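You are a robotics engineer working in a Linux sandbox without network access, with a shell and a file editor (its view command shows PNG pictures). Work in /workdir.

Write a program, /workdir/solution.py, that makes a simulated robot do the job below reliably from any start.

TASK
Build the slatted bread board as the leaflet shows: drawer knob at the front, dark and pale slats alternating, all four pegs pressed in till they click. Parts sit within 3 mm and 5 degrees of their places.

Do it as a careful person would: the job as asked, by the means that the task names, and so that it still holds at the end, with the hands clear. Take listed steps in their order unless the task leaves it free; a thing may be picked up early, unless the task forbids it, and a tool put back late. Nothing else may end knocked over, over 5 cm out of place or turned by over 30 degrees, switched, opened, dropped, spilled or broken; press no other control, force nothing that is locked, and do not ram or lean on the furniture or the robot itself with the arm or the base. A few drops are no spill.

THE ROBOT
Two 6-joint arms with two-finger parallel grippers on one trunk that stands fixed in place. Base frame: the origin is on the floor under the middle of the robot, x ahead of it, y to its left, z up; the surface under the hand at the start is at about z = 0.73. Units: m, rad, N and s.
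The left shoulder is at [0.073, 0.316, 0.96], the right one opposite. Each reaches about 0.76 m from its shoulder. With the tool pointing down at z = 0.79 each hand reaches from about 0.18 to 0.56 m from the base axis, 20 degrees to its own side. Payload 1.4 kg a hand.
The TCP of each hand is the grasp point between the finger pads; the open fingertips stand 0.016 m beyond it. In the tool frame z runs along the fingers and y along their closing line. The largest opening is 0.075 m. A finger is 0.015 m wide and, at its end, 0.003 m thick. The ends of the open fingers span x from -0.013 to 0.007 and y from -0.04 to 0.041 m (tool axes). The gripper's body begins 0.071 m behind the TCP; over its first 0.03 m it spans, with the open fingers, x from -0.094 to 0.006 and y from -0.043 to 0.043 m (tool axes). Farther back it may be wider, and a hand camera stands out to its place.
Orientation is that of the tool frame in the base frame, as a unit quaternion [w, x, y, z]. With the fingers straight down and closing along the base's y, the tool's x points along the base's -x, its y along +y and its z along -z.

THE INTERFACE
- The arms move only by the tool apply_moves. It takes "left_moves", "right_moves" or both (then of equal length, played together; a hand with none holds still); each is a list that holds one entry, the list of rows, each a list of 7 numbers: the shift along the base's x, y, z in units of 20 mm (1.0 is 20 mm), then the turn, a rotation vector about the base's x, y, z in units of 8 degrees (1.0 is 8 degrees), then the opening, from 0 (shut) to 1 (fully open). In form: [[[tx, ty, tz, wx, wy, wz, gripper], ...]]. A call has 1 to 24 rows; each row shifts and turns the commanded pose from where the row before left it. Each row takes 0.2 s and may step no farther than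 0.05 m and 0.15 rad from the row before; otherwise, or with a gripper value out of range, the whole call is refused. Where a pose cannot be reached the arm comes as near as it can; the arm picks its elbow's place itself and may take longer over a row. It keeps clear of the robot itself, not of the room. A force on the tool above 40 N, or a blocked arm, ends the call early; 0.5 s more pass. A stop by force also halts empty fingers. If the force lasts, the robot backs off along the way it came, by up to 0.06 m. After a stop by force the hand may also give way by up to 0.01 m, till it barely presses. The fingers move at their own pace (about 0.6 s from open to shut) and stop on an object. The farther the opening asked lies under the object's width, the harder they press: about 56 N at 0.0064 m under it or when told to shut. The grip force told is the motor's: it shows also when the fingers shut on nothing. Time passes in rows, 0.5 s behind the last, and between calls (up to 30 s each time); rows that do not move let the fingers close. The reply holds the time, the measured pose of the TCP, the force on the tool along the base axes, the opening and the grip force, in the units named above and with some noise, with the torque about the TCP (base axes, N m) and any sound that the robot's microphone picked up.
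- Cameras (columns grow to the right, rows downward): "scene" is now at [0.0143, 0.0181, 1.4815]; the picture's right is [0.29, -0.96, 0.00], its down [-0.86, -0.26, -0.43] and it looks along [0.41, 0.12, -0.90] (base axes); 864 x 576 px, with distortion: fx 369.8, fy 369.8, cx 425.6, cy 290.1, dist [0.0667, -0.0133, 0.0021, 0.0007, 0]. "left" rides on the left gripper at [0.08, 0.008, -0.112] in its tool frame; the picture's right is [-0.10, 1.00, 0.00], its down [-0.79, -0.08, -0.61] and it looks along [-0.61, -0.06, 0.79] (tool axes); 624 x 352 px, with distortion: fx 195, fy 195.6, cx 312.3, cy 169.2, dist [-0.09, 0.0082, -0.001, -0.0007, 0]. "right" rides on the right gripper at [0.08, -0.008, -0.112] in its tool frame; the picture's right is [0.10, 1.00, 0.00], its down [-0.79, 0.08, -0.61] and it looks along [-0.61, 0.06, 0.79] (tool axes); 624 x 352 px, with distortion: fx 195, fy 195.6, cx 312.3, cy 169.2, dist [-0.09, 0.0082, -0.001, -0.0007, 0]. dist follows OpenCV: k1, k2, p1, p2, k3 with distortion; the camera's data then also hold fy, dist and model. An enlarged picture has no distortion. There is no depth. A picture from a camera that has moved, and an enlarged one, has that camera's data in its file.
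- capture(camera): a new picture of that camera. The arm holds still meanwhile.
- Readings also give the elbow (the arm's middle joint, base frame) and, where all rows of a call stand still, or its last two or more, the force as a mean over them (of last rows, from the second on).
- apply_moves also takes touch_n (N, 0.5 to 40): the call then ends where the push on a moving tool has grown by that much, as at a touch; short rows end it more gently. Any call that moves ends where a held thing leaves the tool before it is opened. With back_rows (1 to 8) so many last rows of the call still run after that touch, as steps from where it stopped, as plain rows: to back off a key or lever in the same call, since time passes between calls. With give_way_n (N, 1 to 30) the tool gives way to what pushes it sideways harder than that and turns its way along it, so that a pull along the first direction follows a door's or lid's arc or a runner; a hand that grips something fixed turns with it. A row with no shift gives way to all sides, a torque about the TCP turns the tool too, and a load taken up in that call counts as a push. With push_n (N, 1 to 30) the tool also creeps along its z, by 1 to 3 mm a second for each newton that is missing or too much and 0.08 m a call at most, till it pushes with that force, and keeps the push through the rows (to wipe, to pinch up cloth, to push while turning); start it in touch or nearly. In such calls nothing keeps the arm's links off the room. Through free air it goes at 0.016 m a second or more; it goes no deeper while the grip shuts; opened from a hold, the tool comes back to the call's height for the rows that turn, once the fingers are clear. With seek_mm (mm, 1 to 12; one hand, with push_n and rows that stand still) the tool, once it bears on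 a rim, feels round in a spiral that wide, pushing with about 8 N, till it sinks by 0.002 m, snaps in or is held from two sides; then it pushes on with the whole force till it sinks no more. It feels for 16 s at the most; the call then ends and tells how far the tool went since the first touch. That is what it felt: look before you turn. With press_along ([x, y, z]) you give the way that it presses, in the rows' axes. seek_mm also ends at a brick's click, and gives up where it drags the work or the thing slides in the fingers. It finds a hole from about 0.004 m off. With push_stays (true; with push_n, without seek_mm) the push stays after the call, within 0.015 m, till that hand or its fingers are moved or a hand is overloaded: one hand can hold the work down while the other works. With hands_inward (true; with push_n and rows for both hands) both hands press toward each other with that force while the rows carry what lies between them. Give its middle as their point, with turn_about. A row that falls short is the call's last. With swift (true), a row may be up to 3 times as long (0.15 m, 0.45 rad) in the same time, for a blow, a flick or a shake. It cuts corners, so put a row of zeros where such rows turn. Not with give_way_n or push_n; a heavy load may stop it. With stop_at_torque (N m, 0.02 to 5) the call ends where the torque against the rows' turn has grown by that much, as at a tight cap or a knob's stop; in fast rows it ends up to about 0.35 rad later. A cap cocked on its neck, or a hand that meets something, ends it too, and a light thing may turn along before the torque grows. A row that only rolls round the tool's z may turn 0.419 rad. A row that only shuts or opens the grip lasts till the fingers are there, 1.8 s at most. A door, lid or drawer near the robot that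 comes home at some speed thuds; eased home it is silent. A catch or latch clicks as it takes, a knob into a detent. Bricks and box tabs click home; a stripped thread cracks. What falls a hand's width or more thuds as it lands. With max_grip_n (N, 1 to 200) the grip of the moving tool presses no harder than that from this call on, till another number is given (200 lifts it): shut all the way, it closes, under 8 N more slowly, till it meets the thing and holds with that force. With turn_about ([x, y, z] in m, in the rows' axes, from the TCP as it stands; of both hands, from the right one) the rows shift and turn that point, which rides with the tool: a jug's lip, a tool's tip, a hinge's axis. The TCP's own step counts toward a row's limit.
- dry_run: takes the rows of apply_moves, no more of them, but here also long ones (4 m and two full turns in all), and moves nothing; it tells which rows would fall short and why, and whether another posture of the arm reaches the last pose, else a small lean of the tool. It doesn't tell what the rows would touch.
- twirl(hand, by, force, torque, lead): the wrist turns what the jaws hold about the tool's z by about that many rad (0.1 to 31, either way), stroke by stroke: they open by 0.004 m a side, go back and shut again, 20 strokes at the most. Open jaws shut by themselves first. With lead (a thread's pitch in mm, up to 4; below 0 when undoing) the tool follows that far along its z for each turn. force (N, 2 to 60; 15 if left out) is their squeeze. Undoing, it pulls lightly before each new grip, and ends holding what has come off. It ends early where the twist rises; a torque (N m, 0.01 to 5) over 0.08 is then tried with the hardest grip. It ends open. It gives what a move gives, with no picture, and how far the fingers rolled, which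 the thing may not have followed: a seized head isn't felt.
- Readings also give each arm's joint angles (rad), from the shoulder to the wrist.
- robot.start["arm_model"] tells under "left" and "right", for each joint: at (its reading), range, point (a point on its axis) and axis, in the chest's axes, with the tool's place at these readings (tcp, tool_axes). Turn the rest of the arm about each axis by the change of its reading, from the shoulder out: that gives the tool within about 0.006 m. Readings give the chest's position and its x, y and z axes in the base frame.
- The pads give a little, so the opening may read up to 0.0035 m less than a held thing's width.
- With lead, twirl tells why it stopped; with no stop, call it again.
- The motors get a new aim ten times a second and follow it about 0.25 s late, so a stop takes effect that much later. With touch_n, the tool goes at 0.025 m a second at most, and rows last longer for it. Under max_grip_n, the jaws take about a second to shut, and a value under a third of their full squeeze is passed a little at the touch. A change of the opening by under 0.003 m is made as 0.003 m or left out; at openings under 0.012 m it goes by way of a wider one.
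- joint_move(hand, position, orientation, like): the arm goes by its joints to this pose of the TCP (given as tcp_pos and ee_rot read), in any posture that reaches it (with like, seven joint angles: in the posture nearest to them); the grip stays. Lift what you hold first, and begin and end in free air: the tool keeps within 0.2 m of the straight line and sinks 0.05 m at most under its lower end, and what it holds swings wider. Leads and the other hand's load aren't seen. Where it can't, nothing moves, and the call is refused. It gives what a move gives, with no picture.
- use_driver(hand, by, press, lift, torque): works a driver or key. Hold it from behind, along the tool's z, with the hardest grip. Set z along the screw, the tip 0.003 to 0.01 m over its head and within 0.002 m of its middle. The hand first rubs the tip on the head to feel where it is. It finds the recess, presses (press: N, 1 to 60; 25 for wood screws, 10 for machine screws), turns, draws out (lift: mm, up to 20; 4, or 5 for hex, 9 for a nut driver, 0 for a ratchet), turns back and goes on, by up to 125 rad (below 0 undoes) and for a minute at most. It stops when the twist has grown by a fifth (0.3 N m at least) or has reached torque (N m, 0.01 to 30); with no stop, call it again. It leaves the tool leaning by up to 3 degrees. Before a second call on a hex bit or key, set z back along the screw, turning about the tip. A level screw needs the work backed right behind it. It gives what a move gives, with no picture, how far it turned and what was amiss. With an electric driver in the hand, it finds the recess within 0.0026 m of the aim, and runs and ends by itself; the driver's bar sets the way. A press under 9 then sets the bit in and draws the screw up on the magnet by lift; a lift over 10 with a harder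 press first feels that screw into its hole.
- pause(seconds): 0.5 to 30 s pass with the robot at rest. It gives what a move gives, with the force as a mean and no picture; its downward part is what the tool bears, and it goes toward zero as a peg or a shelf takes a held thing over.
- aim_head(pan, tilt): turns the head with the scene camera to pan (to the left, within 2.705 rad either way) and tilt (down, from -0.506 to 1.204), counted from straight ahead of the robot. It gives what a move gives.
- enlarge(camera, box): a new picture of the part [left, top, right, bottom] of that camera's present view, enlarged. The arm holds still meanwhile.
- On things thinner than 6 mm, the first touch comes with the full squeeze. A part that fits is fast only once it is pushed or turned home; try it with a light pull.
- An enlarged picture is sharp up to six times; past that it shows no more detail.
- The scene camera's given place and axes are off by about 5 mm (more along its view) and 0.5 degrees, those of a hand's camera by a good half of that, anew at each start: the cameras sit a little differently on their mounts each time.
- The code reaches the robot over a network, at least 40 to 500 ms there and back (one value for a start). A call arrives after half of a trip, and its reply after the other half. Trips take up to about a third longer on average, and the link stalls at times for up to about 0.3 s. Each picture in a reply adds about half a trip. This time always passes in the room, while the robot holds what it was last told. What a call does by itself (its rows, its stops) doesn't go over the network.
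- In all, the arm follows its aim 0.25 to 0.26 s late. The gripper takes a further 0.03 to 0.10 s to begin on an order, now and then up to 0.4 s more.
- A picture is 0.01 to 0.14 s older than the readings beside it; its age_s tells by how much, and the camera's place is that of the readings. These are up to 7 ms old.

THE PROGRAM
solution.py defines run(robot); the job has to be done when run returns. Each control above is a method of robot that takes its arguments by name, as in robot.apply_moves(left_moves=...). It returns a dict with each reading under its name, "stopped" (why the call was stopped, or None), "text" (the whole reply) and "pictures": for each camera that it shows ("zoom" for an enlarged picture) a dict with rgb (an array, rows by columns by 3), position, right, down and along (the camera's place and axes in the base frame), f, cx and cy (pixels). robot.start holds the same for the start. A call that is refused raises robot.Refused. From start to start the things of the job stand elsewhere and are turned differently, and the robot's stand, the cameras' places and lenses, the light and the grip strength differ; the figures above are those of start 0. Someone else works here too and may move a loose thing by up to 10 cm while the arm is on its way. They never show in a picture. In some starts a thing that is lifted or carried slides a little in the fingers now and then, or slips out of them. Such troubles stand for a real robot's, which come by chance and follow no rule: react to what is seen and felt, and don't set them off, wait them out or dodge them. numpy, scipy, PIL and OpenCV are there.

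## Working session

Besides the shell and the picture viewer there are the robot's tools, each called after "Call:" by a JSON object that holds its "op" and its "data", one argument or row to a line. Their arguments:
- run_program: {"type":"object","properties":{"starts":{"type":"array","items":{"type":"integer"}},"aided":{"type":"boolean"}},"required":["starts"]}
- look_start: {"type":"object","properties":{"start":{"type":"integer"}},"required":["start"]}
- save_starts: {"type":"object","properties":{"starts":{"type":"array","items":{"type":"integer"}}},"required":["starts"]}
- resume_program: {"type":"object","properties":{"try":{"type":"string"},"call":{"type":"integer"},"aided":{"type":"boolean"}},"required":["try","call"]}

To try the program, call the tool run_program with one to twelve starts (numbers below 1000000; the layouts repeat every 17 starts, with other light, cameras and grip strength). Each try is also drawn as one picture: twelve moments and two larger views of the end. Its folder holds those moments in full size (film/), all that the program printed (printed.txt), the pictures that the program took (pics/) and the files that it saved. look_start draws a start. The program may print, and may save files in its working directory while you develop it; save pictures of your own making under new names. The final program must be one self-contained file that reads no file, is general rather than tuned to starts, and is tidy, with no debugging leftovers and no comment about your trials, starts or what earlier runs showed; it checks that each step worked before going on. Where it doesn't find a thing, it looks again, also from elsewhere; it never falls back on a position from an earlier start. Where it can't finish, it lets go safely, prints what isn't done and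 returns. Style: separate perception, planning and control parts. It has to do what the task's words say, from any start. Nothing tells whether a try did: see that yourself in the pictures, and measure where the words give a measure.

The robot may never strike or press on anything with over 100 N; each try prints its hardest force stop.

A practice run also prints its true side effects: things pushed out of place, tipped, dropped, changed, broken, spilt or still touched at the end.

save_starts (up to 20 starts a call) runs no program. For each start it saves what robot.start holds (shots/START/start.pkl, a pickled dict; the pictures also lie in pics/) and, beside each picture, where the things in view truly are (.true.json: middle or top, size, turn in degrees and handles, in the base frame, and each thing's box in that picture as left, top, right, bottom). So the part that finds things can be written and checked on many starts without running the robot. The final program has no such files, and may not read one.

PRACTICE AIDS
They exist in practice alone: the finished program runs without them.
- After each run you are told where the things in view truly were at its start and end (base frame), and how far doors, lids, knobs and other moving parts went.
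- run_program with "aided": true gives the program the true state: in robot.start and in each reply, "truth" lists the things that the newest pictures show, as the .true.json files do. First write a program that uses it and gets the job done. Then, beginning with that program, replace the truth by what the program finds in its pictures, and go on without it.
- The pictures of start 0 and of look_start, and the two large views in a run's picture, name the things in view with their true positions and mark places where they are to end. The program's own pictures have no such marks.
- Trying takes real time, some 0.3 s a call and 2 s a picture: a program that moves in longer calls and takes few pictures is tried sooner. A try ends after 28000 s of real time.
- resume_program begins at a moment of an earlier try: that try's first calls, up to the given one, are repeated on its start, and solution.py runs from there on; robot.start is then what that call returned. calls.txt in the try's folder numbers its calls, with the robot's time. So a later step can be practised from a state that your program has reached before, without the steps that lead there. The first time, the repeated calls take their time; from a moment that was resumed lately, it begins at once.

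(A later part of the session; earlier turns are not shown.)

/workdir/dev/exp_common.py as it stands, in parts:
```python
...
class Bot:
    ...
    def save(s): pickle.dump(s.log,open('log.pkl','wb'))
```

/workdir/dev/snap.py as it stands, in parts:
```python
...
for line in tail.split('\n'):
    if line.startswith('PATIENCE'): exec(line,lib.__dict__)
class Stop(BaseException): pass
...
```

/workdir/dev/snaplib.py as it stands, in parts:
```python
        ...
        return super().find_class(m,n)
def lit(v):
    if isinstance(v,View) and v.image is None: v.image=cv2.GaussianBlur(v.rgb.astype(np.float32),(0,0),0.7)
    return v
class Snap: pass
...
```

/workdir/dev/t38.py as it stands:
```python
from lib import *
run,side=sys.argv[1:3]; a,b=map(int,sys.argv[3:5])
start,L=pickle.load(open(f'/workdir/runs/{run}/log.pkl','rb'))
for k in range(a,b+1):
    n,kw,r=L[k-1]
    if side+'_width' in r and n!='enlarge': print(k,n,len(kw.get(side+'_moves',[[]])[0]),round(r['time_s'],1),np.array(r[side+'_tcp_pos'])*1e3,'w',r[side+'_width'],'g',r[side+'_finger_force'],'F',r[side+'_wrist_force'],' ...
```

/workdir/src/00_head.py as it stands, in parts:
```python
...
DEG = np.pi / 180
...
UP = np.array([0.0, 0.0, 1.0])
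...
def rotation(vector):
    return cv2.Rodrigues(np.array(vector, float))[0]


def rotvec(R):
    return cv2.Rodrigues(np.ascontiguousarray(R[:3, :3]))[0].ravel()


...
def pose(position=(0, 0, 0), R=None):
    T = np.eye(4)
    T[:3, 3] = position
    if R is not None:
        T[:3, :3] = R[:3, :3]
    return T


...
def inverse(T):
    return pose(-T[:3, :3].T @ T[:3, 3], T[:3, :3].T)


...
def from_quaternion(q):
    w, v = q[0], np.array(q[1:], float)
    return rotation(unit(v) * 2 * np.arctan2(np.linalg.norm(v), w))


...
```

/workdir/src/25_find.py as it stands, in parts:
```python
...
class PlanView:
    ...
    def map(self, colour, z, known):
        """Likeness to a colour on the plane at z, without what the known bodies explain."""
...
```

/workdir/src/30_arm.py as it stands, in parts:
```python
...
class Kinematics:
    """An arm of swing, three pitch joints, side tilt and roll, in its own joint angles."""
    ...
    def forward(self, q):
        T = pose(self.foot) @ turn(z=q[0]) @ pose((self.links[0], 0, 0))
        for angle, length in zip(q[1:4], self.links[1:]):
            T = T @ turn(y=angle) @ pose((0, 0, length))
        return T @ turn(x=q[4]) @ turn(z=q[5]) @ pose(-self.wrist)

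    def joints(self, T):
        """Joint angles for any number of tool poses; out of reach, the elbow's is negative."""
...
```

```bash
cd /workdir/runs; for s in 18 19 23; do echo == $s; grep -E "press|SETBACK|SOUND" 011_start$s/notes.txt | cut -c1-150 | head -50; done
```

```text
== 18
76 100 SETBACK the base doesn't slide
95 126 SETBACK the base doesn't slide
114 150 SETBACK the base doesn't slide
340 428 SETBACK the peg didn't go in
406 535 press left 15.07 29.43
407 538 pressed 6 [ 89.6 100.1  91.2] [ 0.1 -0.7  0. ] [ 2.5 -2.4  7.2]
408 541 pressed 10 [ 91.5 101.1  89.4] [ 0.4 -1.3  0. ] [-4.   2.8  7.8]
409 543 pressed 14 [ 92.4 101.5  88.1] [ 0.5 -1.7 -0. ] [ 0.9 -0.6 15.2]
410 546 pressed 18 [ 93.1 102.   86.9] [ 0.7 -2.  -0. ] [-1.7 -0.3 19.9]
411 548 pressed 22 [ 93.6 102.   85. ] [ 0.8 -2.  -0. ] [-2.2 -0.4 23.8]
412 551 pressed 26 [ 93.8 100.9  82.5] [ 0.9 -1.9 -0. ] [-3.6  0.4 25.2]
413 554 pressed 30 [ 94.3 101.   77.2] [ 1.  -2.1 -0.1] [-5.1  2.2 28.2]
424 566 press left 15.07 29.69
425 569 pressed 6 [-88.   98.4  92.5] [-0.1 -0.1  0. ] [0.1 1.4 7.4]
426 572 pressed 10 [-88.4  98.8  90.6] [-0.2 -0.2  0. ] [ 0.8  0.8 10.9]
427 574 pressed 14 [-88.8  97.6  78.9] [-0.1 -0.1 -0.2] [-0.1 -0.3  8.2]
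428 577 pressed 18 [-89.7  97.6  67.6] [ 0.1 -0.1 -0.2] [ 0.6  0.  17.2]
429 579 pressed 22 [-89.9  97.2  66.4] [ 0.1  0.  -0.3] [-1.5  1.5 22.5]
430 582 pressed 26 [-90.2  97.   65.9] [ 0.1  0.  -0.3] [-2.8  0.9 25.9]
431 584 pressed 30 [-91.2  94.2  60.7] [ 0.6  0.2 -0.4] [-2.4  1.9 29.1]
441 598 press left 15.07 30.54
442 601 pressed 6 [ 88.8 -98.2  93.5] [ 0.6 -0.1 -0.2] [-0.6 -0.6  7. ]
443 603 pressed 10 [ 89.6 -98.1  92.2] [ 0.6 -0.1 -0.2] [-0.1 -0.8 11.1]
444 606 pressed 14 [ 90.7 -98.1  91.3] [ 0.9  0.1 -0.2] [ 0.  -1.5 15.3]
445 609 pressed 18 [  88.  -100.2   70.8] [ 0.1  0.4 -0. ] [-0.7  0.   8.8]
446 611 pressed 22 [  87.3 -100.6   68.4] [0.3 0.5 0.2] [-2.5  2.2 22.4]
447 614 pressed 26 [  87.2 -100.7   67.9] [0.1 0.5 0.4] [-2.5  1.6 26. ]
448 616 pressed 30 [  84.5 -103.1   62.7] [-0.6  0.7  0.5] [-1.7  1.9 29.9]
459 631 press left 15.07 31.18
460 633 pressed 6 [-87.8 -97.2  94.7] [-0.2  0.   0. ] [ 0.9 -0.7  6.9]
461 636 pressed 10 [-87.2 -96.4  93.5] [-0.4 -0.2  0. ] [ 0.   0.1 11.6]
462 638 pressed 14 [-86.9 -96.6  92. ] [-0.4 -0.2 -0.1] [-0.8  0.5 15.4]
463 641 pressed 18 [-89.  -98.8  78.2] [ 0.1  0.3 -0.3] [-0.3  0.6  9. ]
464 644 pressed 22 [-90.  -99.4  69.4] [ 0.2  0.4 -0.4] [-2.5  2.  23. ]
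465 646 pressed 26 [-90.1 -99.6  68.5] [ 0.2  0.5 -0.7] [-3.3  2.  25.8]
466 649 pressed 30 [ -91.2 -102.    65.8] [ 0.5  0.9 -0.9] [-1.9  1.8 29.6]
470 656 SETBACK a peg didn't click
482 674 press left 15.07 26.44
483 677 pressed 6 [89.5 99.3 84.2] [ 0.1 -0.5  0. ] [-4.   2.   4.4]
484 680 pressed 10 [ 90.8 100.4  82.8] [ 0.1 -1.1  0. ] [ 1.  -0.9 10.2]
    if spot.name not in self.clicked and self.skills.press(self.done[spot.name]):
  File "solution.py", line 2286, in press
    hand.play([None] * 10, push_n=force, press_along=[0, 0, -1])
== 19
89 121 SETBACK the base doesn't slide
109 146 SETBACK the base doesn't slide
127 167 SETBACK the base doesn't slide
145 190 SETBACK the base doesn't slide
344 450 SETBACK the base isn't where it was
398 544 press right 15.08 34.17
399 546 pressed 6 [ 86.7 100.9  95.1] [ 0.1 -0.8 -0.1] [1.1 0.9 8.7]
400 549 pressed 10 [ 86.2 100.9  94.3] [ 0.  -1.1 -0.1] [ 0.9  0.3 11.2]
401 552 pressed 14 [ 86.4 101.6  93.3] [ 0.1 -1.2  0.1] [ 0.8  0.7 14.8]
402 554 pressed 18 [ 85.9 102.1  92.4] [ 0.  -1.4  0. ] [-1.2  0.2 18.8]
403 557 pressed 22 [ 85.6 102.4  91.2] [-0.1 -1.6 -0.1] [-2.2 -1.6 22.4]
404 559 pressed 26 [ 84.8 102.   89.6] [ 0.  -1.8  0. ] [-2.7 -0.9 24.9]
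405 562 pressed 30 [ 85.3 101.2  84. ] [-0.2 -1.5 -0.1] [-3.8 -1.2 29.8]
417 578 press left 15.08 28.84
418 580 pressed 6 [-86.7  99.9  94.6] [-0.  -0.1  0. ] [-2.6  0.7  5.9]
419 583 pressed 10 [-85.9 101.8  93.6] [-0.1 -0.6  0.1] [ 0.  -1.2 10.5]
420 586 pressed 14 [-85.3 102.1  92.5] [-0.  -0.7  0.2] [-0.4 -1.1 15.5]
421 588 pressed 18 [-85.1 102.5  91.6] [-0. -1.  0.] [ 0.7 -0.6 19.3]
422 591 pressed 22 [-83.2 102.9  90.3] [ 0.4 -1.3 -0.1] [-3.2 -0.7 22. ]
423 593 pressed 26 [-81.8 102.6  88.5] [ 0.7 -1.5 -0. ] [-3.1  1.2 25.9]
424 596 pressed 30 [-82.  100.9  82. ] [ 0.9 -1.2 -0.1] [-4.4  1.  27.7]
433 606 press left 15.08 32.28
434 608 pressed 6 [ 88.1 -98.1  94.7] [ 0.1  0.  -0.1] [-0.2 -0.6  7. ]
435 611 pressed 10 [ 90.6 -97.6  93.2] [ 0.5  0.1 -0.1] [-1.3 -1.2 11.7]
436 613 pressed 14 [ 91.3 -97.8  91.3] [ 0.7  0.3 -0.2] [-0.2  0.2 14.2]
437 616 pressed 18 [ 92.3 -97.7  90.3] [ 1.1  0.4 -0.2] [-1.9  0.8 16.9]
438 619 pressed 22 [ 94.  -97.5  89.1] [ 1.5  0.6 -0.3] [-1.3  0.8 21.7]
439 621 pressed 26 [ 94.2 -98.5  86.6] [ 1.4  0.8 -0.4] [-1.7  1.1 24.9]
440 624 pressed 30 [ 95.  -98.5  81.1] [ 1.5  1.  -0.3] [-2.6  0.5 28.3]
450 636 press left 15.08 31.23
451 639 pressed 6 [-87.9 -98.   93.6] [-0.  -0.2 -0.1] [-0.1  1.2  7. ]
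452 642 pressed 10 [-87.3 -97.7  93.6] [-0.3 -0.3 -0. ] [-1.5  0.   9.8]
453 644 pressed 14 [-87.2 -97.   92.7] [-0.3 -0.2 -0. ] [-0.2  0.3 15.5]
454 647 pressed 18 [-87.  -97.5  91.4] [-0.3 -0.3 -0.2] [-1.   1.3 17.9]
455 649 pressed 22 [-87.7 -97.3  89.6] [-0.2 -0.2 -0.4] [-1.9  0.8 20.5]
456 652 pressed 26 [ -91.2 -101.6   68.1] [ 0.7  0.6 -0.6] [-0.9  0.9 25.9]
457 654 pressed 30 [ -92.3 -103.3   65.1] [ 1.   0.8 -0.9] [-2.  1. 29.]
461 662 SETBACK a peg didn't click
467 671 SETBACK a peg isn't where it was
== 23
284 450 SETBACK a part isn't in its place
293 492 press right 15.09 32.70
294 495 pressed 6 [ 86.2 101.1  95.1] [ 0.  -0.9 -0. ] [-1.4 -0.9  7. ]
295 497 pressed 10 [ 86.5 102.1  94. ] [ 0.1 -1.2  0.1] [-1.8 -1.6 11. ]
296 500 pressed 14 [ 85.2 102.1  93.3] [-0.  -1.2 -0. ] [-0.5  0.5 15. ]
297 503 pressed 18 [ 84.7 102.8  92.2] [-0.1 -1.3  0.1] [-2.1 -1.  17.8]
298 506 pressed 22 [ 83.9 102.9  91.2] [-0.3 -1.6  0.1] [-3.4 -1.3 21. ]
299 509 pressed 26 [ 84.  102.7  89.5] [-0.4 -1.7  0.1] [-3.1 -1.4 25.5]
300 512 pressed 30 [ 84.4 101.3  83.3] [-0.4 -1.3  0.2] [-4.4 -1.9 28.3]
311 531 press left 15.09 33.12
312 534 pressed 6 [-86.7 100.1  94. ] [-0.1 -0.3 -0.1] [-0.9  1.7  6.7]
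313 537 pressed 10 [-86.3 101.6  93. ] [-0.  -1.  -0.1] [ 0.7 -0.8 10.7]
314 540 pressed 14 [-85.8 101.8  92. ] [-0.  -1.  -0.1] [-0.6 -0.1 13.9]
315 543 pressed 18 [-85.  102.4  91. ] [ 0.2 -1.2 -0.2] [-3.   0.2 18.5]
316 546 pressed 22 [-83.7 102.9  89.9] [ 0.4 -1.5 -0.3] [-1.1  0.1 22.2]
317 548 pressed 26 [-83.7 101.9  88.1] [ 0.5 -1.6 -0.4] [-4.2  0.9 25.5]
318 551 pressed 30 [-83.4 100.8  82.4] [ 0.6 -1.1 -0.4] [-4.6  1.7 28.4]
329 567 press left 15.09 27.47
330 570 pressed 6 [ 88.  -96.8  90. ] [ 0.1 -0.3  0. ] [ 0.4 -2.2  7. ]
331 572 pressed 10 [ 89.4 -96.7  86.8] [ 0.2 -0.5  0. ] [-0.2  0.8  9.5]
332 575 pressed 14 [ 87.4 -97.2  71.5] [ 0.2 -0.1  0. ] [-2.1  1.6  7.9]
333 578 pressed 18 [ 87.3 -97.8  68.2] [ 0.2 -0.1  0. ] [-0.4  1.1 17.6]
334 581 pressed 22 [ 87.3 -98.   67.4] [ 0.2 -0.1  0.1] [-3.5  3.7 23.3]
335 584 pressed 26 [ 86.9 -97.7  66.8] [ 0.2 -0.1  0.1] [-2.3  1.7 26.3]
336 587 pressed 30 [ 85.4 -99.4  62.5] [0.2 0.4 0.1] [-2.6  3.4 29.4]
347 601 press left 15.09 31.07
348 604 pressed 6 [-86.2 -95.8  95.5] [-0.2 -0.2  0.2] [ 1.7 -0.7  7.9]
349 607 pressed 10 [-85.6 -95.2  94.9] [-0.4 -0.4  0.1] [-1.4  0.2 10.2]
350 610 pressed 14 [-84.4 -93.9  93.9] [-0.5 -0.9  0.3] [-0.1 -0.8 15.2]
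351 613 pressed 18 [-83.7 -94.1  93.5] [-0.6 -1.   0.2] [-0.8  0.  18.3]
352 616 pressed 22 [-82.7 -94.1  92.9] [-0.4 -1.   0.2] [-2.   0.7 21.4]
353 618 pressed 26 [-83.1 -95.5  90.6] [-0.1 -1.   0.1] [-1.3 -1.  25.3]
354 621 pressed 30 [-83.  -96.7  87.3] [ 0.1 -0.9  0.1] [-2.5  2.4 30.2]
358 629 SETBACK a peg didn't click
370 647 press right 15.09 30.37
371 650 pressed 6 [ 86.3 101.4  94.1] [-0.  -0.8 -0. ] [0.7 1.3 8.3]
372 652 pressed 10 [ 84.9 101.   93.3] [ 0.1 -1.1  0.1] [ 0.2 -0.1 11.4]
    if spot.name not in self.clicked and self.skills.press(self.done[spot.name]):
  File "solution.py", line 2286, in press
    hand.play([None] * 10, push_n=force, press_along=[0, 0, -1])
```

```bash
cd /workdir/dev; cat > t51.py <<'E'
from lib import *
run=sys.argv[1]; a,b=map(int,sys.argv[2:4])
S,L=pickle.load(open(f'/workdir/runs/{run}/log.pkl','rb'))
for k in range(a,b+1):
    n,kw,r=L[k-1]
    if 'push_n' not in kw and n=='apply_moves' and k not in (a,b): continue
    t=[x for x in r.get('truth',[]) if 'peg' in x['name']]
    side='left' if 'left_moves' in kw else 'right'
    print(k,n,kw.get('push_n'),r.get('heard'),[(np.round(np.array(x['centre'])*1e3,1).tolist(),x['tilt']) for x in t])
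print([x for x in r['truth'] if 'peg' in x['name']][:1])
E
python3 t51.py 011_start18 405 432; python3 - <<'E'
import pickle
S,L=pickle.load(open('/workdir/runs/011_start18/log.pkl','rb'))
for k in (427,428): print(L[k-1][2]['text'][:1500].split('truth')[0]); print('--')
E
```

```text
405 enlarge None None [([498.0, -10.0, 791.0], 1), ([497.0, 166.0, 793.0], 1)]
407 apply_moves 6 None [([500.0, -11.0, 791.0], 4), ([497.0, 166.0, 793.0], 1)]
408 apply_moves 10 None [([500.0, -12.0, 790.0], 6), ([497.0, 166.0, 793.0], 1)]
409 apply_moves 14 None [([501.0, -12.0, 790.0], 7), ([497.0, 166.0, 793.0], 1)]
410 apply_moves 18 None [([501.0, -13.0, 790.0], 8), ([497.0, 166.0, 793.0], 1)]
411 apply_moves 22 None [([501.0, -13.0, 790.0], 9), ([497.0, 166.0, 793.0], 1)]
412 apply_moves 26 None [([501.0, -14.0, 789.0], 10), ([497.0, 166.0, 793.0], 1)]
413 apply_moves 30 None [([502.0, -15.0, 789.0], 11), ([496.0, 166.0, 793.0], 1)]
415 enlarge None None [([498.0, -10.0, 790.0], 1), ([495.0, 166.0, 793.0], 1)]
417 enlarge None None [([498.0, -10.0, 790.0], 1), ([495.0, 166.0, 793.0], 1)]
421 enlarge None None [([498.0, -10.0, 790.0], 1), ([495.0, 166.0, 792.0], 1)]
425 apply_moves 6 None [([498.0, -10.0, 790.0], 1), ([495.0, 165.0, 791.0], 2)]
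426 apply_moves 10 None [([498.0, -10.0, 790.0], 1), ([495.0, 165.0, 790.0], 2)]
427 apply_moves 14 None [([498.0, -10.0, 790.0], 0), ([495.0, 166.0, 778.0], 1)]
428 apply_moves 18 snap [([498.0, -10.0, 790.0], 0), ([495.0, 166.0, 768.0], 0)]
429 apply_moves 22 None [([498.0, -10.0, 790.0], 0), ([495.0, 166.0, 768.0], 0)]
430 apply_moves 26 None [([498.0, -10.0, 790.0], 0), ([495.0, 166.0, 768.0], 0)]
431 apply_moves 30 None [([498.0, -10.0, 790.0], 0), ([495.0, 166.0, 768.0], 0)]
432 apply_moves None None [([498.0, -10.0, 790.0], 0), ([495.0, 166.0, 768.0], 0)]
[{'name': 'locking peg', 'centre': [0.498, -0.01, 0.79], 'size': [0.016, 0.016, 0.062], 'yaw': -49.0, 'tilt': 0, 'foot_top_z': [0.759, 0.821]}]
time_s: 574.1
left_tcp_pos: [0.4952, 0.1591, 0.8279]
left_ee_rot: [0.133, 0.7, 0.696, -0.089]
left_wrist_force: [-0.1, -0.3, 8.2]
left_mean force: [-0.7, 0.73, 10.67]
left_torque: [0.07, 0.06, -0.02]
left_width: 0.0
left_finger_force: 37.8
left_joint angles: [0.3, 0.728, 0.0, 1.426, 0.834, 1.288, -1.257]
left_elbow: [0.2469, 0.2419, 1.1569]
right_tcp_pos: [0.3295, -0.298, 1.1616]
right_ee_rot: [0.455, -0.001, 0.891, -0.001]
right_wrist_force: [-0.1, -0.2, -0.5]
right_mean force: [0.1, 0.07, 0.07]
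right_torque: [0.02, 0.01, 0.0]
right_width: 0.0297
right_finger_force: 0.0
right_joint angles: [0.014, -0.494, 0.0, 1.689, 1.002, 1.583, 0.007]
right_elbow: [-0.045, -0.3011, 1.1919]
left joints allow a turn about the tool's z of: [0.698, -3.491]
chest position: [-0.0002, -0.0002, 0.9599]
chest axes: [[1.0, 0.0, 0.0001], [0.0, 1.0, 0.0], [-0.0001, 0.0, 1.0]]
head pan, tilt: [0.15, 1.101]
--
time_s: 576.7
left_tcp_pos: [0.4954, 0.1599, 0.8165]
left_ee_rot: [0.132, 0.7, 0.696, -0.09]
left_wrist_force: [0.6, 0.0, 17.2]
left_mean force: [-0.53, 0.87, 14.68]
left_torque: [0.09, 0.11, 0.06]
left_width: 0.0
left_finger_force: 37.1
left_joint angles: [0.298, 0.744, 0.0, 1.445, 0.801, 1.29, -1.257]
left_elbow: [0.2501, 0.2419, 1.154]
right_tcp_pos: [0.3295, -0.298, 1.1616]
right_ee_rot: [0.455, -0.001, 0.891, -0.001]
right_wrist_force: [0.0, -0.1, 0.7]
right_mean force: [-0.05, 0.15, 0.03]
right_torque: [-0.01, -0.01, -0.01]
right_width: 0.0297
right_finger_force: 0.1
right_joint angles: [0.014, -0.494, 0.0, 1.689, 1.002, 1.583, 0.007]
right_elbow: [-0.045, -0.3011, 1.1919]
left joints allow a turn about the tool's z of: [0.698, -3.491]
chest position: [-0.0004, -0.0003, 0.9599]
chest axes: [[1.0, 0.0, 0.0003], [0.0, 1.0, 0.0001], [-0.0003, -0.0001, 1.0]]
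head pan, tilt: [0.15, 1.101]
heard: snap
--
```

```bash
cd /workdir/dev; cat > t52.py <<'E'
from lib import *
def jac(k,q):
    T=k.forward(q); J=[]
    for e in np.eye(6):
        B=k.forward(q+1e-5*e); J.append(np.r_[B[:3,3]-T[:3,3],rotvec(B@inverse(T))]/1e-5)
    return np.array(J).T
rows=[]
for run in sys.argv[1:]:
    S,L=pickle.load(open(f'/workdir/runs/{run}/log.pkl','rb'))
    chest=pose(S["chest position"],np.array(S["chest axes"]).T)
    for side in ('left','right'):
        m=S['arm_model'][side]; k=Kinematics(m,chest); C=chest@pose(m['tcp'],np.array(m['tool_axes']).T); ok=True
        for i,(n,kw,r) in enumerate(L):
            if n!='apply_moves' or side+'_moves' not in kw: continue
            T=pose(r[side+'_tcp_pos'],from_quaternion(r[side+'_ee_rot'])); q=k.joints(T)
            for x in np.array(kw[side+'_moves'][0]): C[:3,3]+=x[:3]*0.02; C[:3,:3]=rotation(x[3:6]*8*DEG)@C[:3,:3]
            if r['stopped'] or 'push_n' in kw: ok=False
            if not ok: break
            W=np.r_[r[side+'_wrist_force'],r[side+'_torque']]
            rows.append(np.r_[k.joints(C)-q,-jac(k,q).T@W,W,(C[:3,3]-T[:3,3]),i+1,int(run.split('start')[1])])
    del S,L
X=np.array(rows); np.save('/tmp/k2.npy',X); print(len(X))
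E
python3 t52.py $(ls ../runs | grep -E '^01[01]_'); python3 -c "
import numpy as np
np.set_printoptions(precision=2,suppress=True,linewidth=200)
X=np.load('/tmp/k2.npy')
F=np.linalg.norm(X[:,12:15],axis=1)
print('free dq deg mean',np.degrees(X[F<5,:6].mean(0)),'sd',np.degrees(X[F<5,:6].std(0)))
print('free dx',X[F<5,18:21].mean(0)*1e3,X[F<5,18:21].std(0)*1e3)
B=X[F>12]; print(len(B))
for r in B[np.argsort(-np.linalg.norm(B[:,12:15],axis=1))][:30]: print(np.degrees(r[:6]),r[6:12],r[12:15],r[18:21]*1e3,r[21:])
B=X[F>8]
for j in range(6):
    x,y=B[:,j],B[:,6+j]; print(j,(x@y)/(x@x),(y@y)/(x@y),np.corrcoef(x,y)[0,1])
"
```

```text
3317
free dq deg mean [-0.39  0.79 -0.41 -0.88 -0.29 -0.84] sd [2.56 4.18 8.51 5.88 3.02 4.04]
free dx [ 0.85 -2.99 -4.22] [ 8.38 16.74 26.71]
149
[-0.58  1.87  1.21 -3.21 -0.13 -0.17] [-3.12 13.99  5.9  -1.1   0.3   0.18] [-3.4  9.2 31.5] [ -2.2   -4.29 -20.25] [180.   3.]
[-0.55  1.88  0.99 -2.68 -0.32 -0.22] [-2.2  14.27  6.36 -0.74 -0.03  0.17] [-3.1  6.9 31.5] [ -2.7   -3.09 -19.55] [183.   3.]
[-0.05  1.25  0.24 -2.56  0.76  0.42] [ 1.17  8.01  3.53 -0.25  0.25  0.03] [-1.1 -5.8 31.3] [ 5.11  0.71 -6.07] [485.  14.]
[-0.04  1.32 -0.2  -1.75  1.47 -0.48] [ 0.86  7.69  2.93 -0.5   0.48  0.01] [-2.7 -5.8 31.1] [ 6.01 -1.79 -5.97] [484.  14.]
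[-0.88  1.83  1.48  4.   14.15 -2.55] [-4.27 11.33  6.   -0.33  3.14 -0.62] [-5.5  9.  29.5] [ -3.57 -58.36 -21.82] [34.  1.]
[-0.47  1.89  0.68 -2.77 -0.69 -0.  ] [-2.1  13.79  6.15 -0.77  0.07  0.16] [-2.8  6.5 30.4] [  0.3   -2.61 -18.48] [202.   3.]
[-0.94  1.45  1.25 -2.57 -0.52 -1.65] [-3.63 13.24  5.86 -0.73  0.5   0.09] [-1.8  9.4 29.3] [ -5.66  -5.47 -17.2 ] [182.   3.]
[-0.1   1.4  -0.27 -1.38  1.11 -0.55] [ 0.58  7.9   3.68 -0.05  0.63 -0.08] [-1.8 -3.9 30.4] [ 4.56 -1.9  -6.14] [483.  14.]
[-0.46  1.47  1.37 -2.79 -0.76 -0.02] [-1.9  13.68  6.24 -0.64  0.    0.14] [-2.6  5.9 30. ] [ -1.6   -1.21 -17.98] [205.   3.]
[-0.57  1.54  1.33 -3.75 -0.64 -0.34] [-2.29 13.62  6.22 -0.66  0.15  0.13] [-1.9  6.4 29.7] [  1.1   -4.4  -18.16] [222.   3.]
[ -5.55  20.19  -9.58 -24.61   2.71 -17.57] [-0.09 13.75  6.77 -0.48  0.57  0.04] [-0.7  0.6 30.2] [  18.71  -92.16 -127.13] [135.   9.]
[-0.16  1.22  0.24 -1.77  0.68 -0.25] [ 1.05  8.36  4.23  0.18  0.37 -0.05] [-0.3 -4.3 29.6] [ 2.6  -1.97 -6.69] [454.  14.]
[-0.43  1.81  0.56 -2.47 -0.19 -0.03] [-2.11 13.49  6.26 -0.5   0.13  0.1 ] [-1.8  5.9 29.2] [ -0.5   -3.5  -17.26] [225.   3.]
[ -5.48  20.11  -9.48 -24.66   3.66 -17.7 ] [-0.25 12.97  5.75 -1.16  0.68  0.12] [-3.   2.2 29.6] [  17.41  -94.06 -127.23] [138.   9.]
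[ 0.05  0.72  0.02  1.32  0.55 -0.31] [ 0.57  5.5   1.97  0.72 -0.31  0.08] [-11.2  -0.4  26.9] [-7.35 -0.54 -6.01] [190.  17.]
[ 0.17  0.68  0.2   1.27  0.95 -0.45] [-0.19  5.32  1.86  0.48  0.14 -0.04] [-11.3   2.3  26.7] [-8.5  -1.02 -6.37] [214.  17.]
[ -5.34  20.47 -11.68 -22.63   3.18 -16.73] [ 0.56 12.69  5.43 -1.42  0.7   0.15] [-3.5  0.5 28.8] [  19.33  -92.2  -127.76] [157.   9.]
[ -5.36  20.4  -11.66 -22.52   3.98 -16.91] [-0.26 12.39  5.23 -1.54  1.05  0.12] [-3.1  2.2 28.6] [  17.63  -94.2  -127.66] [160.   9.]
[-0.48  2.24  0.42 -2.99 -0.83  0.35] [-3.93 14.14  7.09  0.57 -0.01 -0.03] [-9.2 -1.1 27.3] [  3.89   2.16 -20.84] [122.  25.]
[ 0.03  1.66  0.57 -3.65  0.42  0.67] [-0.36  9.44  4.46 -1.45  0.31  0.11] [-1.4  0.3 28.6] [  5.97   2.95 -14.05] [41.  1.]
[-0.68  1.42  1.38 -2.4  -0.59 -1.16] [-3.41 11.9   4.95 -1.04  0.6   0.11] [-2.7  9.4 26.7] [ -4.95  -2.69 -17.72] [204.   3.]
[ -5.73  19.58  -8.91 -24.28   3.12 -18.66] [-1.12 12.12  5.54 -0.9   0.93  0.04] [-1.4  3.4 27.3] [  14.83  -94.42 -124.8 ] [137.   9.]
[-0.73  1.2   1.12 -2.54 -0.41 -1.3 ] [-3.54 11.31  4.56 -1.16  0.68  0.12] [-2.7  9.7 25.6] [ -3.15  -4.98 -14.59] [224.   3.]
[-1.86  7.68  2.2  -6.59 -9.17 -4.02] [-4.77 13.25  7.87  1.55  2.53 -0.16] [ 9.1  2.1 25.5] [  3.39  10.86 -65.45] [29.  8.]
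[-1.37  5.16  2.14 -4.93 -6.85 -2.95] [-4.82 13.05  7.83  1.6   2.52 -0.15] [ 9.3  1.9 25. ] [  2.78   8.   -46.64] [28.  8.]
[-0.74  1.73  0.7  -1.27 -4.46 -1.9 ] [-4.76 12.3   7.    1.11  2.46 -0.22] [ 8.3  3.5 24.1] [  3.64   4.44 -14.29] [26.  8.]
[-0.64  1.36  0.69 -1.36 -0.4  -0.29] [-2.52 11.6   5.58 -0.18  0.23  0.04] [-0.6  6.1 24.9] [ -4.7   -2.75 -14.37] [179.   3.]
[ -5.44  19.79 -10.99 -21.86   3.86 -17.58] [-0.33 11.22  4.95 -1.16  0.87  0.08] [-1.8  1.7 25.4] [  14.3   -92.22 -125.58] [179.   9.]
[-0.24  1.1  -0.15 -1.22  0.6  -0.51] [ 0.52  6.48  2.94 -0.11  0.48 -0.05] [-1.6 -3.5 25.1] [ 3.7  -1.55 -4.87] [482.  14.]
[  0.49   0.1   20.64 -33.37   7.27  -3.17] [ 0.45  6.27  5.08  0.12 -0.44  0.12] [-2.9 -0.1 25.2] [-20.99 -11.91 -51.61] [384.  18.]
0 9.50756724611779 112.94689550151791 0.13438767665770335
1 28.09379551343267 109.3557465381058 0.25502790504068007
2 -3.9082765819265783 -969.254998336642 0.07448627578715966
3 4.259148856960703 16.8742469641877 0.5752394278635011
4 0.8433934401142337 154.3705663775084 -0.028091727643978808
5 -0.11370569429785943 -9.291055230325934 -0.13949321767404183
```

```bash
cd /workdir/dev; sed -i "s/if line.startswith('PATIENCE')/if line.startswith(('PATIENCE','del STEPS'))/" snap.py; python3 - <<'E'
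s=open('snaplib.py').read()
s=s.replace("def lit(v):\n","def lit(v):\n    if isinstance(v,(list,tuple)): return [lit(x) for x in v]\n")
open('snaplib.py','w').write(s)
E
(for s in 25 27 29 33 17 22 30 19 21 23 31 18; do echo 011_start$s; done | xargs -P2 -n1 python3 snap.py > ../tmp/snap011.log 2>&1 &) ; cd ../runs; for s in 25 27 29; do echo == $s; cut -c1-170 011_start$s/notes.txt | head -60; done
```

```text
== 25
9 7 MOVE left rail right 3.01 0 False w 24.00 p 30.00
17 25 seen rail 0.78 [ 0.8 81. ] [-2.7  8.6  0.  -0.  -0.  -1.7]
19 27 seen rail 0.56 [  0.7 116. ] [ 0.7  0.8  0.  -0.  -0.   0.7]
21 30 shut 23.60 [-0.1  0.7  0.3 -0.2 -0.1  0.2]
23 32 held 0.59 [74] [-0.2  0.3  0.5 -0.6  0.8 -0. ]
23 32 slid? 0.60 [75] [-0.1  0.2  0.4 -1.   0.9  0. ]
25 36 seen base 0.90 [  0.9 175. ] [ 0.  -0.2 -0.   0.   0.  -0. ]
26 36 second [  0.3 150. ] [-0.4 -0.   0.1]
26 36 held 0.55 [77] [-0.1  0.1 -0.1 -0.1 -0.2 -0.2]
26 36 slid? 0.71 [76] [-1.1  0.6  0.5  0.7 -0.4 -2.4]
29 39 seen base 0.83 [  0.8 121. ] [ 0.2  0.2  0.  -0.   0.  -0. ]
30 39 second [  0.5 142. ] [ 0.3 -0.1  0.4]
30 39 held 0.39 [122  61] [-0.1  0.1  0.3 -0.1 -0.3 -0. ]
30 39 slid? 0.41 [125  63] [-0.9 -0.8  0.5 -2.3  0.   0.6]
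31 40 aimed [-0.1 -0.  -0.8 -0.1  0.3 -0.3]
32 42 felt [4.4 2.8 3.1 4.4 2.3 7.3]
33 42 gate 2.50 [3.  4.4 5.7 3.  4.6 7.6 3.3 4.7 7.8]
35 52 felt [4.4 2.1 3.4 4.4 0.4 7.5]
36 52 gate 2.50 [4.8 2.5 5.6 4.9 1.9 7.4 5.2 2.  7.6]
39 55 seen base 0.94 [  0.9 175. ] [-0.3 -0.  -0.   0.   0.   0. ]
40 55 second [  0.3 151. ] [-0.2 -0.1  0.7]
40 55 held 0.51 [77] [-0.2  0.1 -0.2 -0.   0.1 -0.2]
40 55 slid? 0.67 [84] [-1.1  0.4  0.2  1.   0.1 -1.9]
43 58 seen base 0.84 [  0.8 127. ] [ 0.1  0.  -0.  -0.   0.   0.1]
44 58 second [  0.4 147. ] [-0.2 -0.1  0.2]
44 58 held 0.58 [125] [-0.2  0.3  0.3 -0.  -0.2 -0.5]
44 58 slid? 0.75 [126] [-1.8  0.5  0.9  1.1 -0.1 -1.5]
47 61 aimed [ 0.4  0.7 -0.1  0.5  0.8 -0.7]
48 63 felt [4.9 3.  2.7 5.  2.5 7.6]
49 63 gate 2.80 [4.3 4.5 5.2 4.3 4.6 7.2 4.6 4.7 7.3]
51 73 felt [3.3 2.1 2.9 3.4 1.6 7.3]
52 73 gate 2.80 [4.  2.8 5.3 4.  2.5 7.  4.4 2.6 7.2]
55 76 seen base 0.94 [  0.9 175. ] [-0.1  0.  -0.   0.   0.  -0. ]
56 76 second [  0.3 147. ] [-0.2 -0.2  0.1]
56 76 held 0.69 [80] [-0.2 -0.  -0.5  0.1 -0.1  0.2]
56 76 slid? 0.74 [80] [-0.9  0.1 -0.2  0.7  0.   0.5]
58 78 seen base 0.84 [  0.8 121. ] [ 0.1  0.1 -0.  -0.   0.  -0. ]
59 78 second [  0.5 146. ] [-0.1 -0.2  0.5]
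59 78 held 0.51 [127  54] [-0.3  0.1  0.4  0.1 -0.2  0.2]
59 78 slid? 0.52 [127  54] [-1.8  0.1  0.9  0.4  0.1  0.5]
62 81 aimed [ 0.1 -0.2 -0.8  0.3 -0.2 -0.7]
63 83 felt [3.9 2.2 3.2 4.  1.  7.5]
64 83 gate 3.10 [4.5 3.  5.2 4.6 2.7 6.9 4.9 2.8 7. ]
66 93 felt [4.7 2.4 2.9 4.9 0.8 6.8]
67 93 gate 3.10 [6.7 1.9 3.8 6.8 1.1 5.3 7.1 1.2 5.4]
70 96 seen base 0.92 [  0.9 177. ] [-0.2 -0.5 -0.   0.  -0.   0.2]
71 96 second [  0.3 145. ] [-0.2 -0.1  0.4]
71 96 held 0.69 [81] [-0.1 -0.  -0.3  0.   0.   0.1]
71 96 slid? 0.70 [82] [-0.8  0.  -0.2  0.2  0.2  0.4]
73 98 seen base 0.87 [  0.9 130. ] [ 0.1 -0.1 -0.  -0.   0.   0. ]
74 98 second [  0.4 147. ] [-0.4 -0.1 -0.1]
74 98 held 0.69 [130] [-0.2  0.   0.3  0.  -0.1  0. ]
74 98 slid? 0.72 [127] [-1.3 -0.   0.6  0.2  0.1  0.3]
77 101 aimed [-0.1  1.1  0.1  0.1  1.  -1. ]
78 103 felt [3.9 3.  3.6 4.1 2.1 7.3]
79 103 gate 3.40 [3.6 4.5 5.6 3.6 4.5 7.1 3.9 4.7 7.2]
81 113 felt [3.2 1.9 2.8 3.3 1.3 6.9]
82 113 gate 3.40 [3.2 2.8 5.3 3.3 2.6 6.9 3.6 2.7 7. ]
83 114 SETBACK the rail didn't go in
86 118 held 0.72 [81] [-0.1 -0.1 -0.1  0.1 -0.   0.1]
== 27
9 8 MOVE right rail right 7.76 0 True w 24.00 p 0.00
17 34 seen rail 0.03 [  0. 146.] [-1.   2.3  0.  -0.  -0.  -1.3]
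17 34 SETBACK the rail isn't where it was
23 40 board 0.84 [ 0. -0.  0.  0.  0.  0.]
23 40 gone rail [  0. 512.] 1 [ 375.9 -136.4  755. ]
23 40 found rail [ 365.5 -162.2  755. ] -88.87 [-0.   0.  57.3]
23 40 SETBACK no way was found to fit the right rail
27 40 board 0.83 [-0. -0.  0.  0.  0. -0.]
27 40 SETBACK no way was found to fit the right rail
31 40 board 0.83 [ 0. -0.  0.  0.  0.  0.]
31 40 SETBACK no way was found to fit the right rail
35 40 board 0.83 [-0. -0.  0.  0.  0.  0.]
35 40 SETBACK no way was found to fit the right rail
== 29
9 7 MOVE right rail left 6.53 0 False w 24.00 p 0.00
18 30 seen rail 0.91 [  0.9 171. ] [-0.3  0.4  0.  -0.  -0.  -0. ]
20 32 seen rail 0.88 [  0.9 155. ] [ 0.1  0.   0.   0.  -0.   0. ]
22 35 shut 23.80 [-0.8 -0.  -0.3 -0.1 -0.  -0.5]
24 36 held 0.84 [118] [ 0.4  0.  -0.1 -0.2 -0.  -0.3]
26 41 held 0.79 [116] [ 0.3 -0.  -0.3  0.  -0.4  0. ]
30 47 MOVE right rail left 0.74 0 False w 24.00 p 10.00
32 48 seen rail 0.53 [  0.5 156. ] [-2.1 -2.6 -0.   0.   0.   0.9]
34 50 seen rail 0.55 [  0.5 173. ] [ 0.2 -0.4  0.   0.   0.   0. ]
36 53 shut 23.80 [-0.6 -0.3  0.3 -0.1 -0.   0.1]
38 55 held 0.86 [95] [-1.4 -0.2 -0.   0.4  4.4  0.7]
40 61 seen base 0.08 [  0.1 182. ] [-4.1 -0.1  0.  -0.   0.  -0.1]
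40 61 SETBACK the base isn't where it was
43 65 held 0.82 [125] [-0.9 -0.   0.4  0.   0.6  0. ]
52 74 board 0.82 [-14.5  86.8   0.    0.    0.   -1.3]
52 74 gone rail [  0.4 499. ] 0 [424.6  34.1 761.1]
52 74 found rail [420.3  34.8 760.4] 90.37 [-0.  -7.1 56.9]
52 74 MOVE left rail left 9.05 0 True w 24.00 p 0.00
54 94 seen rail 0.84 [  0.8 347. ] [-0.4  0.6  1.   0.   0.5 -0.1]
56 95 seen rail 0.83 [  0.8 340. ] [ 0.1 -0.   0.2 -0.   0.   0. ]
58 99 shut 23.80 [-0.  -0.1 -1.3 -0.1  0.1 -0.1]
60 101 held 0.84 [94] [ 0.2 -0.1 -1.  -0.1 -0.   0.2]
62 106 held 0.81 [95] [-0.1  0.2  0.1 -0.1  0.2 -0.1]
66 112 MOVE right rail left 1.89 0 False w 24.00 p 20.00
68 114 seen rail 0.85 [  0.9 147. ] [ 1.2 -1.   0.   0.  -0.  -0.1]
70 115 seen rail 0.87 [  0.9 143. ] [ 0.1 -0.3  0.   0.  -0.  -0.1]
72 118 shut 23.80 [-0.5 -0.1  0.2 -0.2 -0.1  0.1]
74 120 held 0.98 [107] [ 1.1 -0.1  0.  -0.  -0.1 -0.1]
76 126 seen base 0.91 [  0.9 173. ] [-0.4  0.1  0.   0.   0.  -0. ]
77 126 second [ 1. 94.] [-0.3 -0.3 -0.4]
77 126 held 0.76 [111   0] [-0.2 -0.1 -0.  -0.1  0.   0.1]
80 128 seen base 0.93 [  0.9 138. ] [0.2 0.  0.  0.  0.  0. ]
81 128 second [ 1. 86.] [-0.4 -0.3 -0.3]
81 128 held 0.82 [132   0] [-0.2  0.   0.3 -0.3  0.   0.2]
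83 130 aimed [ 0.   0.1  0.7 -0.   0.1  0.4]
84 132 felt [0.1 0.5 0.3 0.1 0.8 0.4]
85 132 gate 2.50 [-0.2 -0.   0.7 -0.2  0.2  0.8 -0.2 -0.1  0.7]
87 135 MOVE left rail left 1.58 0 False w 24.00 p 10.00
89 138 seen rail 0.99 [  1. 151.] [-0.6  0.   0.  -0.  -0.  -0.2]
91 140 seen rail 0.98 [  1. 164.] [-0.1 -0.2 -0.   0.  -0.  -0. ]
93 142 shut 23.80 [ 0.2 -0.7 -0.7  0.1 -0.1 -0.3]
95 144 held 0.97 [120] [ 0.9 -0.3 -0.2  0.1 -0.2  0.3]
95 144 SETBACK no clear way for the left hand
98 149 held 0.98 [120] [ 0.   0.  -0.1 -0.   0.   0.1]
107 159 board 0.90 [ 0.1  0.1  0.   0.  -0.   0. ]
107 159 check rail 0.90 [-0.2 -0.3 -0.3]
107 159 MOVE left rail left 1.37 0 False w 24.00 p 5.00
109 165 seen rail 0.99 [  1. 145.] [-0.4 -0.6  0.   0.  -0.  -0.3]
111 166 seen rail 0.99 [  1. 135.] [-0.1  0.2  0.   0.  -0.  -0. ]
113 169 shut 23.80 [ 0.   0.3 -0.1  0.1  0.1 -0.1]
115 171 held 0.99 [90] [ 0.4 -0.1 -0.1  0.1 -0.2 -0.1]
115 171 SETBACK no clear way for the left hand
118 176 held 0.99 [90] [ 0.  -0.   0.1  0.  -0.  -0. ]
127 185 board 0.90 [ 0. -0.  0.  0. -0.  0.]
127 185 MOVE left rail left 1.67 0 False w 24.00 p 20.00
129 191 seen rail 0.99 [  1. 167.] [-0.6  0.1 -0.   0.  -0.  -0.1]
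131 193 seen rail 0.99 [  1. 162.] [-0.3  0.5 -0.   0.  -0.   0. ]
133 196 shut 23.80 [ 0.3 -0.2 -1.2  0.4 -0.   0. ]
135 197 held 0.97 [135] [ 1.3 -0.2 -0.4  0.3 -0.2  0.4]
135 197 SETBACK no clear way for the left hand
```

```bash
cd /workdir/dev; cat > t53.py <<'E'
# truth of named things relative to the base (base frame: x right, y back)
from lib import *
run,name=sys.argv[1:3]; calls=[]
for a in sys.argv[3:]: calls+=list(range(int(a.split('-')[0]),int(a.split('-')[-1])+1))
S,L=pickle.load(open(f'/workdir/runs/{run}/log.pkl','rb')); B=None
for k,r in enumerate([S]+[x[2] for x in L]):
    for t in r.get('truth',[]):
        if 'base' in t['name']: B=t
    if k in calls:
        yaw=(B['yaw']+90+90)%180-180; R=rotation(UP*yaw*DEG)
        out=[]
        for t in r.get('truth',[]):
            if name in t['name']:
                p=(np.array(t['centre'])-np.r_[B['centre'][:2],0.73])@R*1e3
                if name=='base': p=np.array(t['centre'])*1e3
                if name=='base' or np.abs(p[:2]).max()<float(os.environ.get('R',140)): out.append('(%.0f %.0f %.0f) y%.0f t%d'%(*p,(t['yaw']-(yaw if name!='base' else 0)+90)%180-90,t['tilt']))
        print(k,L[k-1][0][:5],*out,r.get('heard') or '',r.get('stopped') or '')
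E
python3 t53.py 011_start25 notched 25-36; python3 t53.py 011_start25 base 1 25 33 36 80; python3 t38.py 011_start25 right 27 36; cat pics.py; cat t37.py
```

```text
25 enlar (-86 -8 53) y0 t2  
26 enlar (-86 -8 53) y0 t2  
27 apply (-87 -10 43) y0 t2  
28 apply (-88 -10 42) y0 t2  
29 enlar (-88 -10 42) y0 t2  
30 enlar (-88 -10 42) y0 t2  
31 apply (-88 -10 42) y0 t2  
32 apply (-91 -7 40) y0 t1  
33 enlar (-91 -7 40) y0 t1  
34 apply (-88 -9 40) y-1 t1  
35 apply (-88 -5 40) y-1 t1  
36 enlar (-88 -5 40) y-1 t1  
1 apply (436 58 741) y-88 t0  
25 enlar (436 58 741) y-88 t0  
33 enlar (437 58 741) y-88 t0  
36 enlar (437 58 741) y-88 t0  
80 apply (436 58 741) y-88 t0  
27 apply_moves 3 38.0 [369.6 167.5 794.4] w 0.0236 g 52.9 F [2.3, 3.2, -1.9] T [0.0, 0.01, 0.03]  
28 apply_moves 1 38.8 [370.2 168.3 794.5] w 0.0236 g 53.0 F [1.9, 3.9, -1.1] T [-0.03, 0.09, -0.03]  
31 apply_moves 1 40.4 [371.  167.7 793.6] w 0.0236 g 53.3 F [1.1, 1.7, -1.1] T [-0.01, 0.03, -0.02]  
32 apply_moves 5 42.0 [375.  170.1 789.3] w 0.0236 g 52.7 F [-1.8, -3.3, 2.0] T [-0.01, -0.21, -0.01]  
34 apply_moves 24 47.8 [371.4 168.8 791.6] w 0.0236 g 52.9 F [1.4, 2.6, -0.3] T [0.01, -0.12, 0.0]  
35 apply_moves 19 52.3 [375.  169.1 789.5] w 0.0236 g 53.1 F [-1.0, -3.2, 1.5] T [0.0, -0.18, -0.08]  
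# usage: pics.py run out ncols scale call1 call2 ... (nearest picture at or before that call count)
import sys,pickle,cv2,numpy as np
run,out,nc,sc=sys.argv[1],sys.argv[2],int(sys.argv[3]),float(sys.argv[4])
start,L=pickle.load(open(f'/workdir/runs/{run}/log.pkl','rb'))
ims=[]
want=[]
for a in sys.argv[5:]:
    if '-' in a: x,y=map(int,a.split('-')); want+=[k for k in range(x,min(y,len(L))+1) if L[k-1][2].get('pictures')]
    else:
        k=int(a)
        while not L[k-1][2].get('pictures'): k-=1
        want.append(k)
for k in want:
    p=list(L[k-1][2]['pictures'].values())[0]
    im=cv2.resize(p['rgb'][:,:,::-1],None,fx=sc,fy=sc,interpolation=cv2.INTER_AREA if sc<1 else cv2.INTER_CUBIC)
    cv2.putText(im,str(k),(5,20),0,0.7,(0,255,255),2); ims.append(im)
h=max(i.shape[0] for i in ims); w=max(i.shape[1] for i in ims)
ims=[np.pad(i,((0,h-i.shape[0]),(0,w-i.shape[1]),(0,0))) for i in ims]
while len(ims)%nc: ims.append(np.zeros_like(ims[0]))
cv2.imwrite(out,np.vstack([np.hstack(ims[i:i+nc]) for i in range(0,len(ims),nc)]))
# full overlay of the model before (yellow) find_load
from snaplib import *
import sys
run=sys.argv[1]; tag=sys.argv[2]; sc=float(sys.argv[3]); nc=int(sys.argv[4]); calls=list(map(int,sys.argv[5:])); ims=[]; last=None
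for s in snaps(run,tag,calls):
    if s.k==last: continue
    last=s.k
    hand=next((a for a in s.args if isinstance(a,Hand)),None) or next(h for h in s.hands if s.view.frame is h.camera)
    ims.append(label(wire(s.view,s.table.bodies+hand.bodies,sc),str(s.k)))
cv2.imwrite('../tmp/a.png',grid(ims,nc))
```

```bash
cd /workdir/dev; python3 pics.py 011_start25 ../tmp/a.png 2 1.0 25 26 29 33
```

```text
(no output)
```

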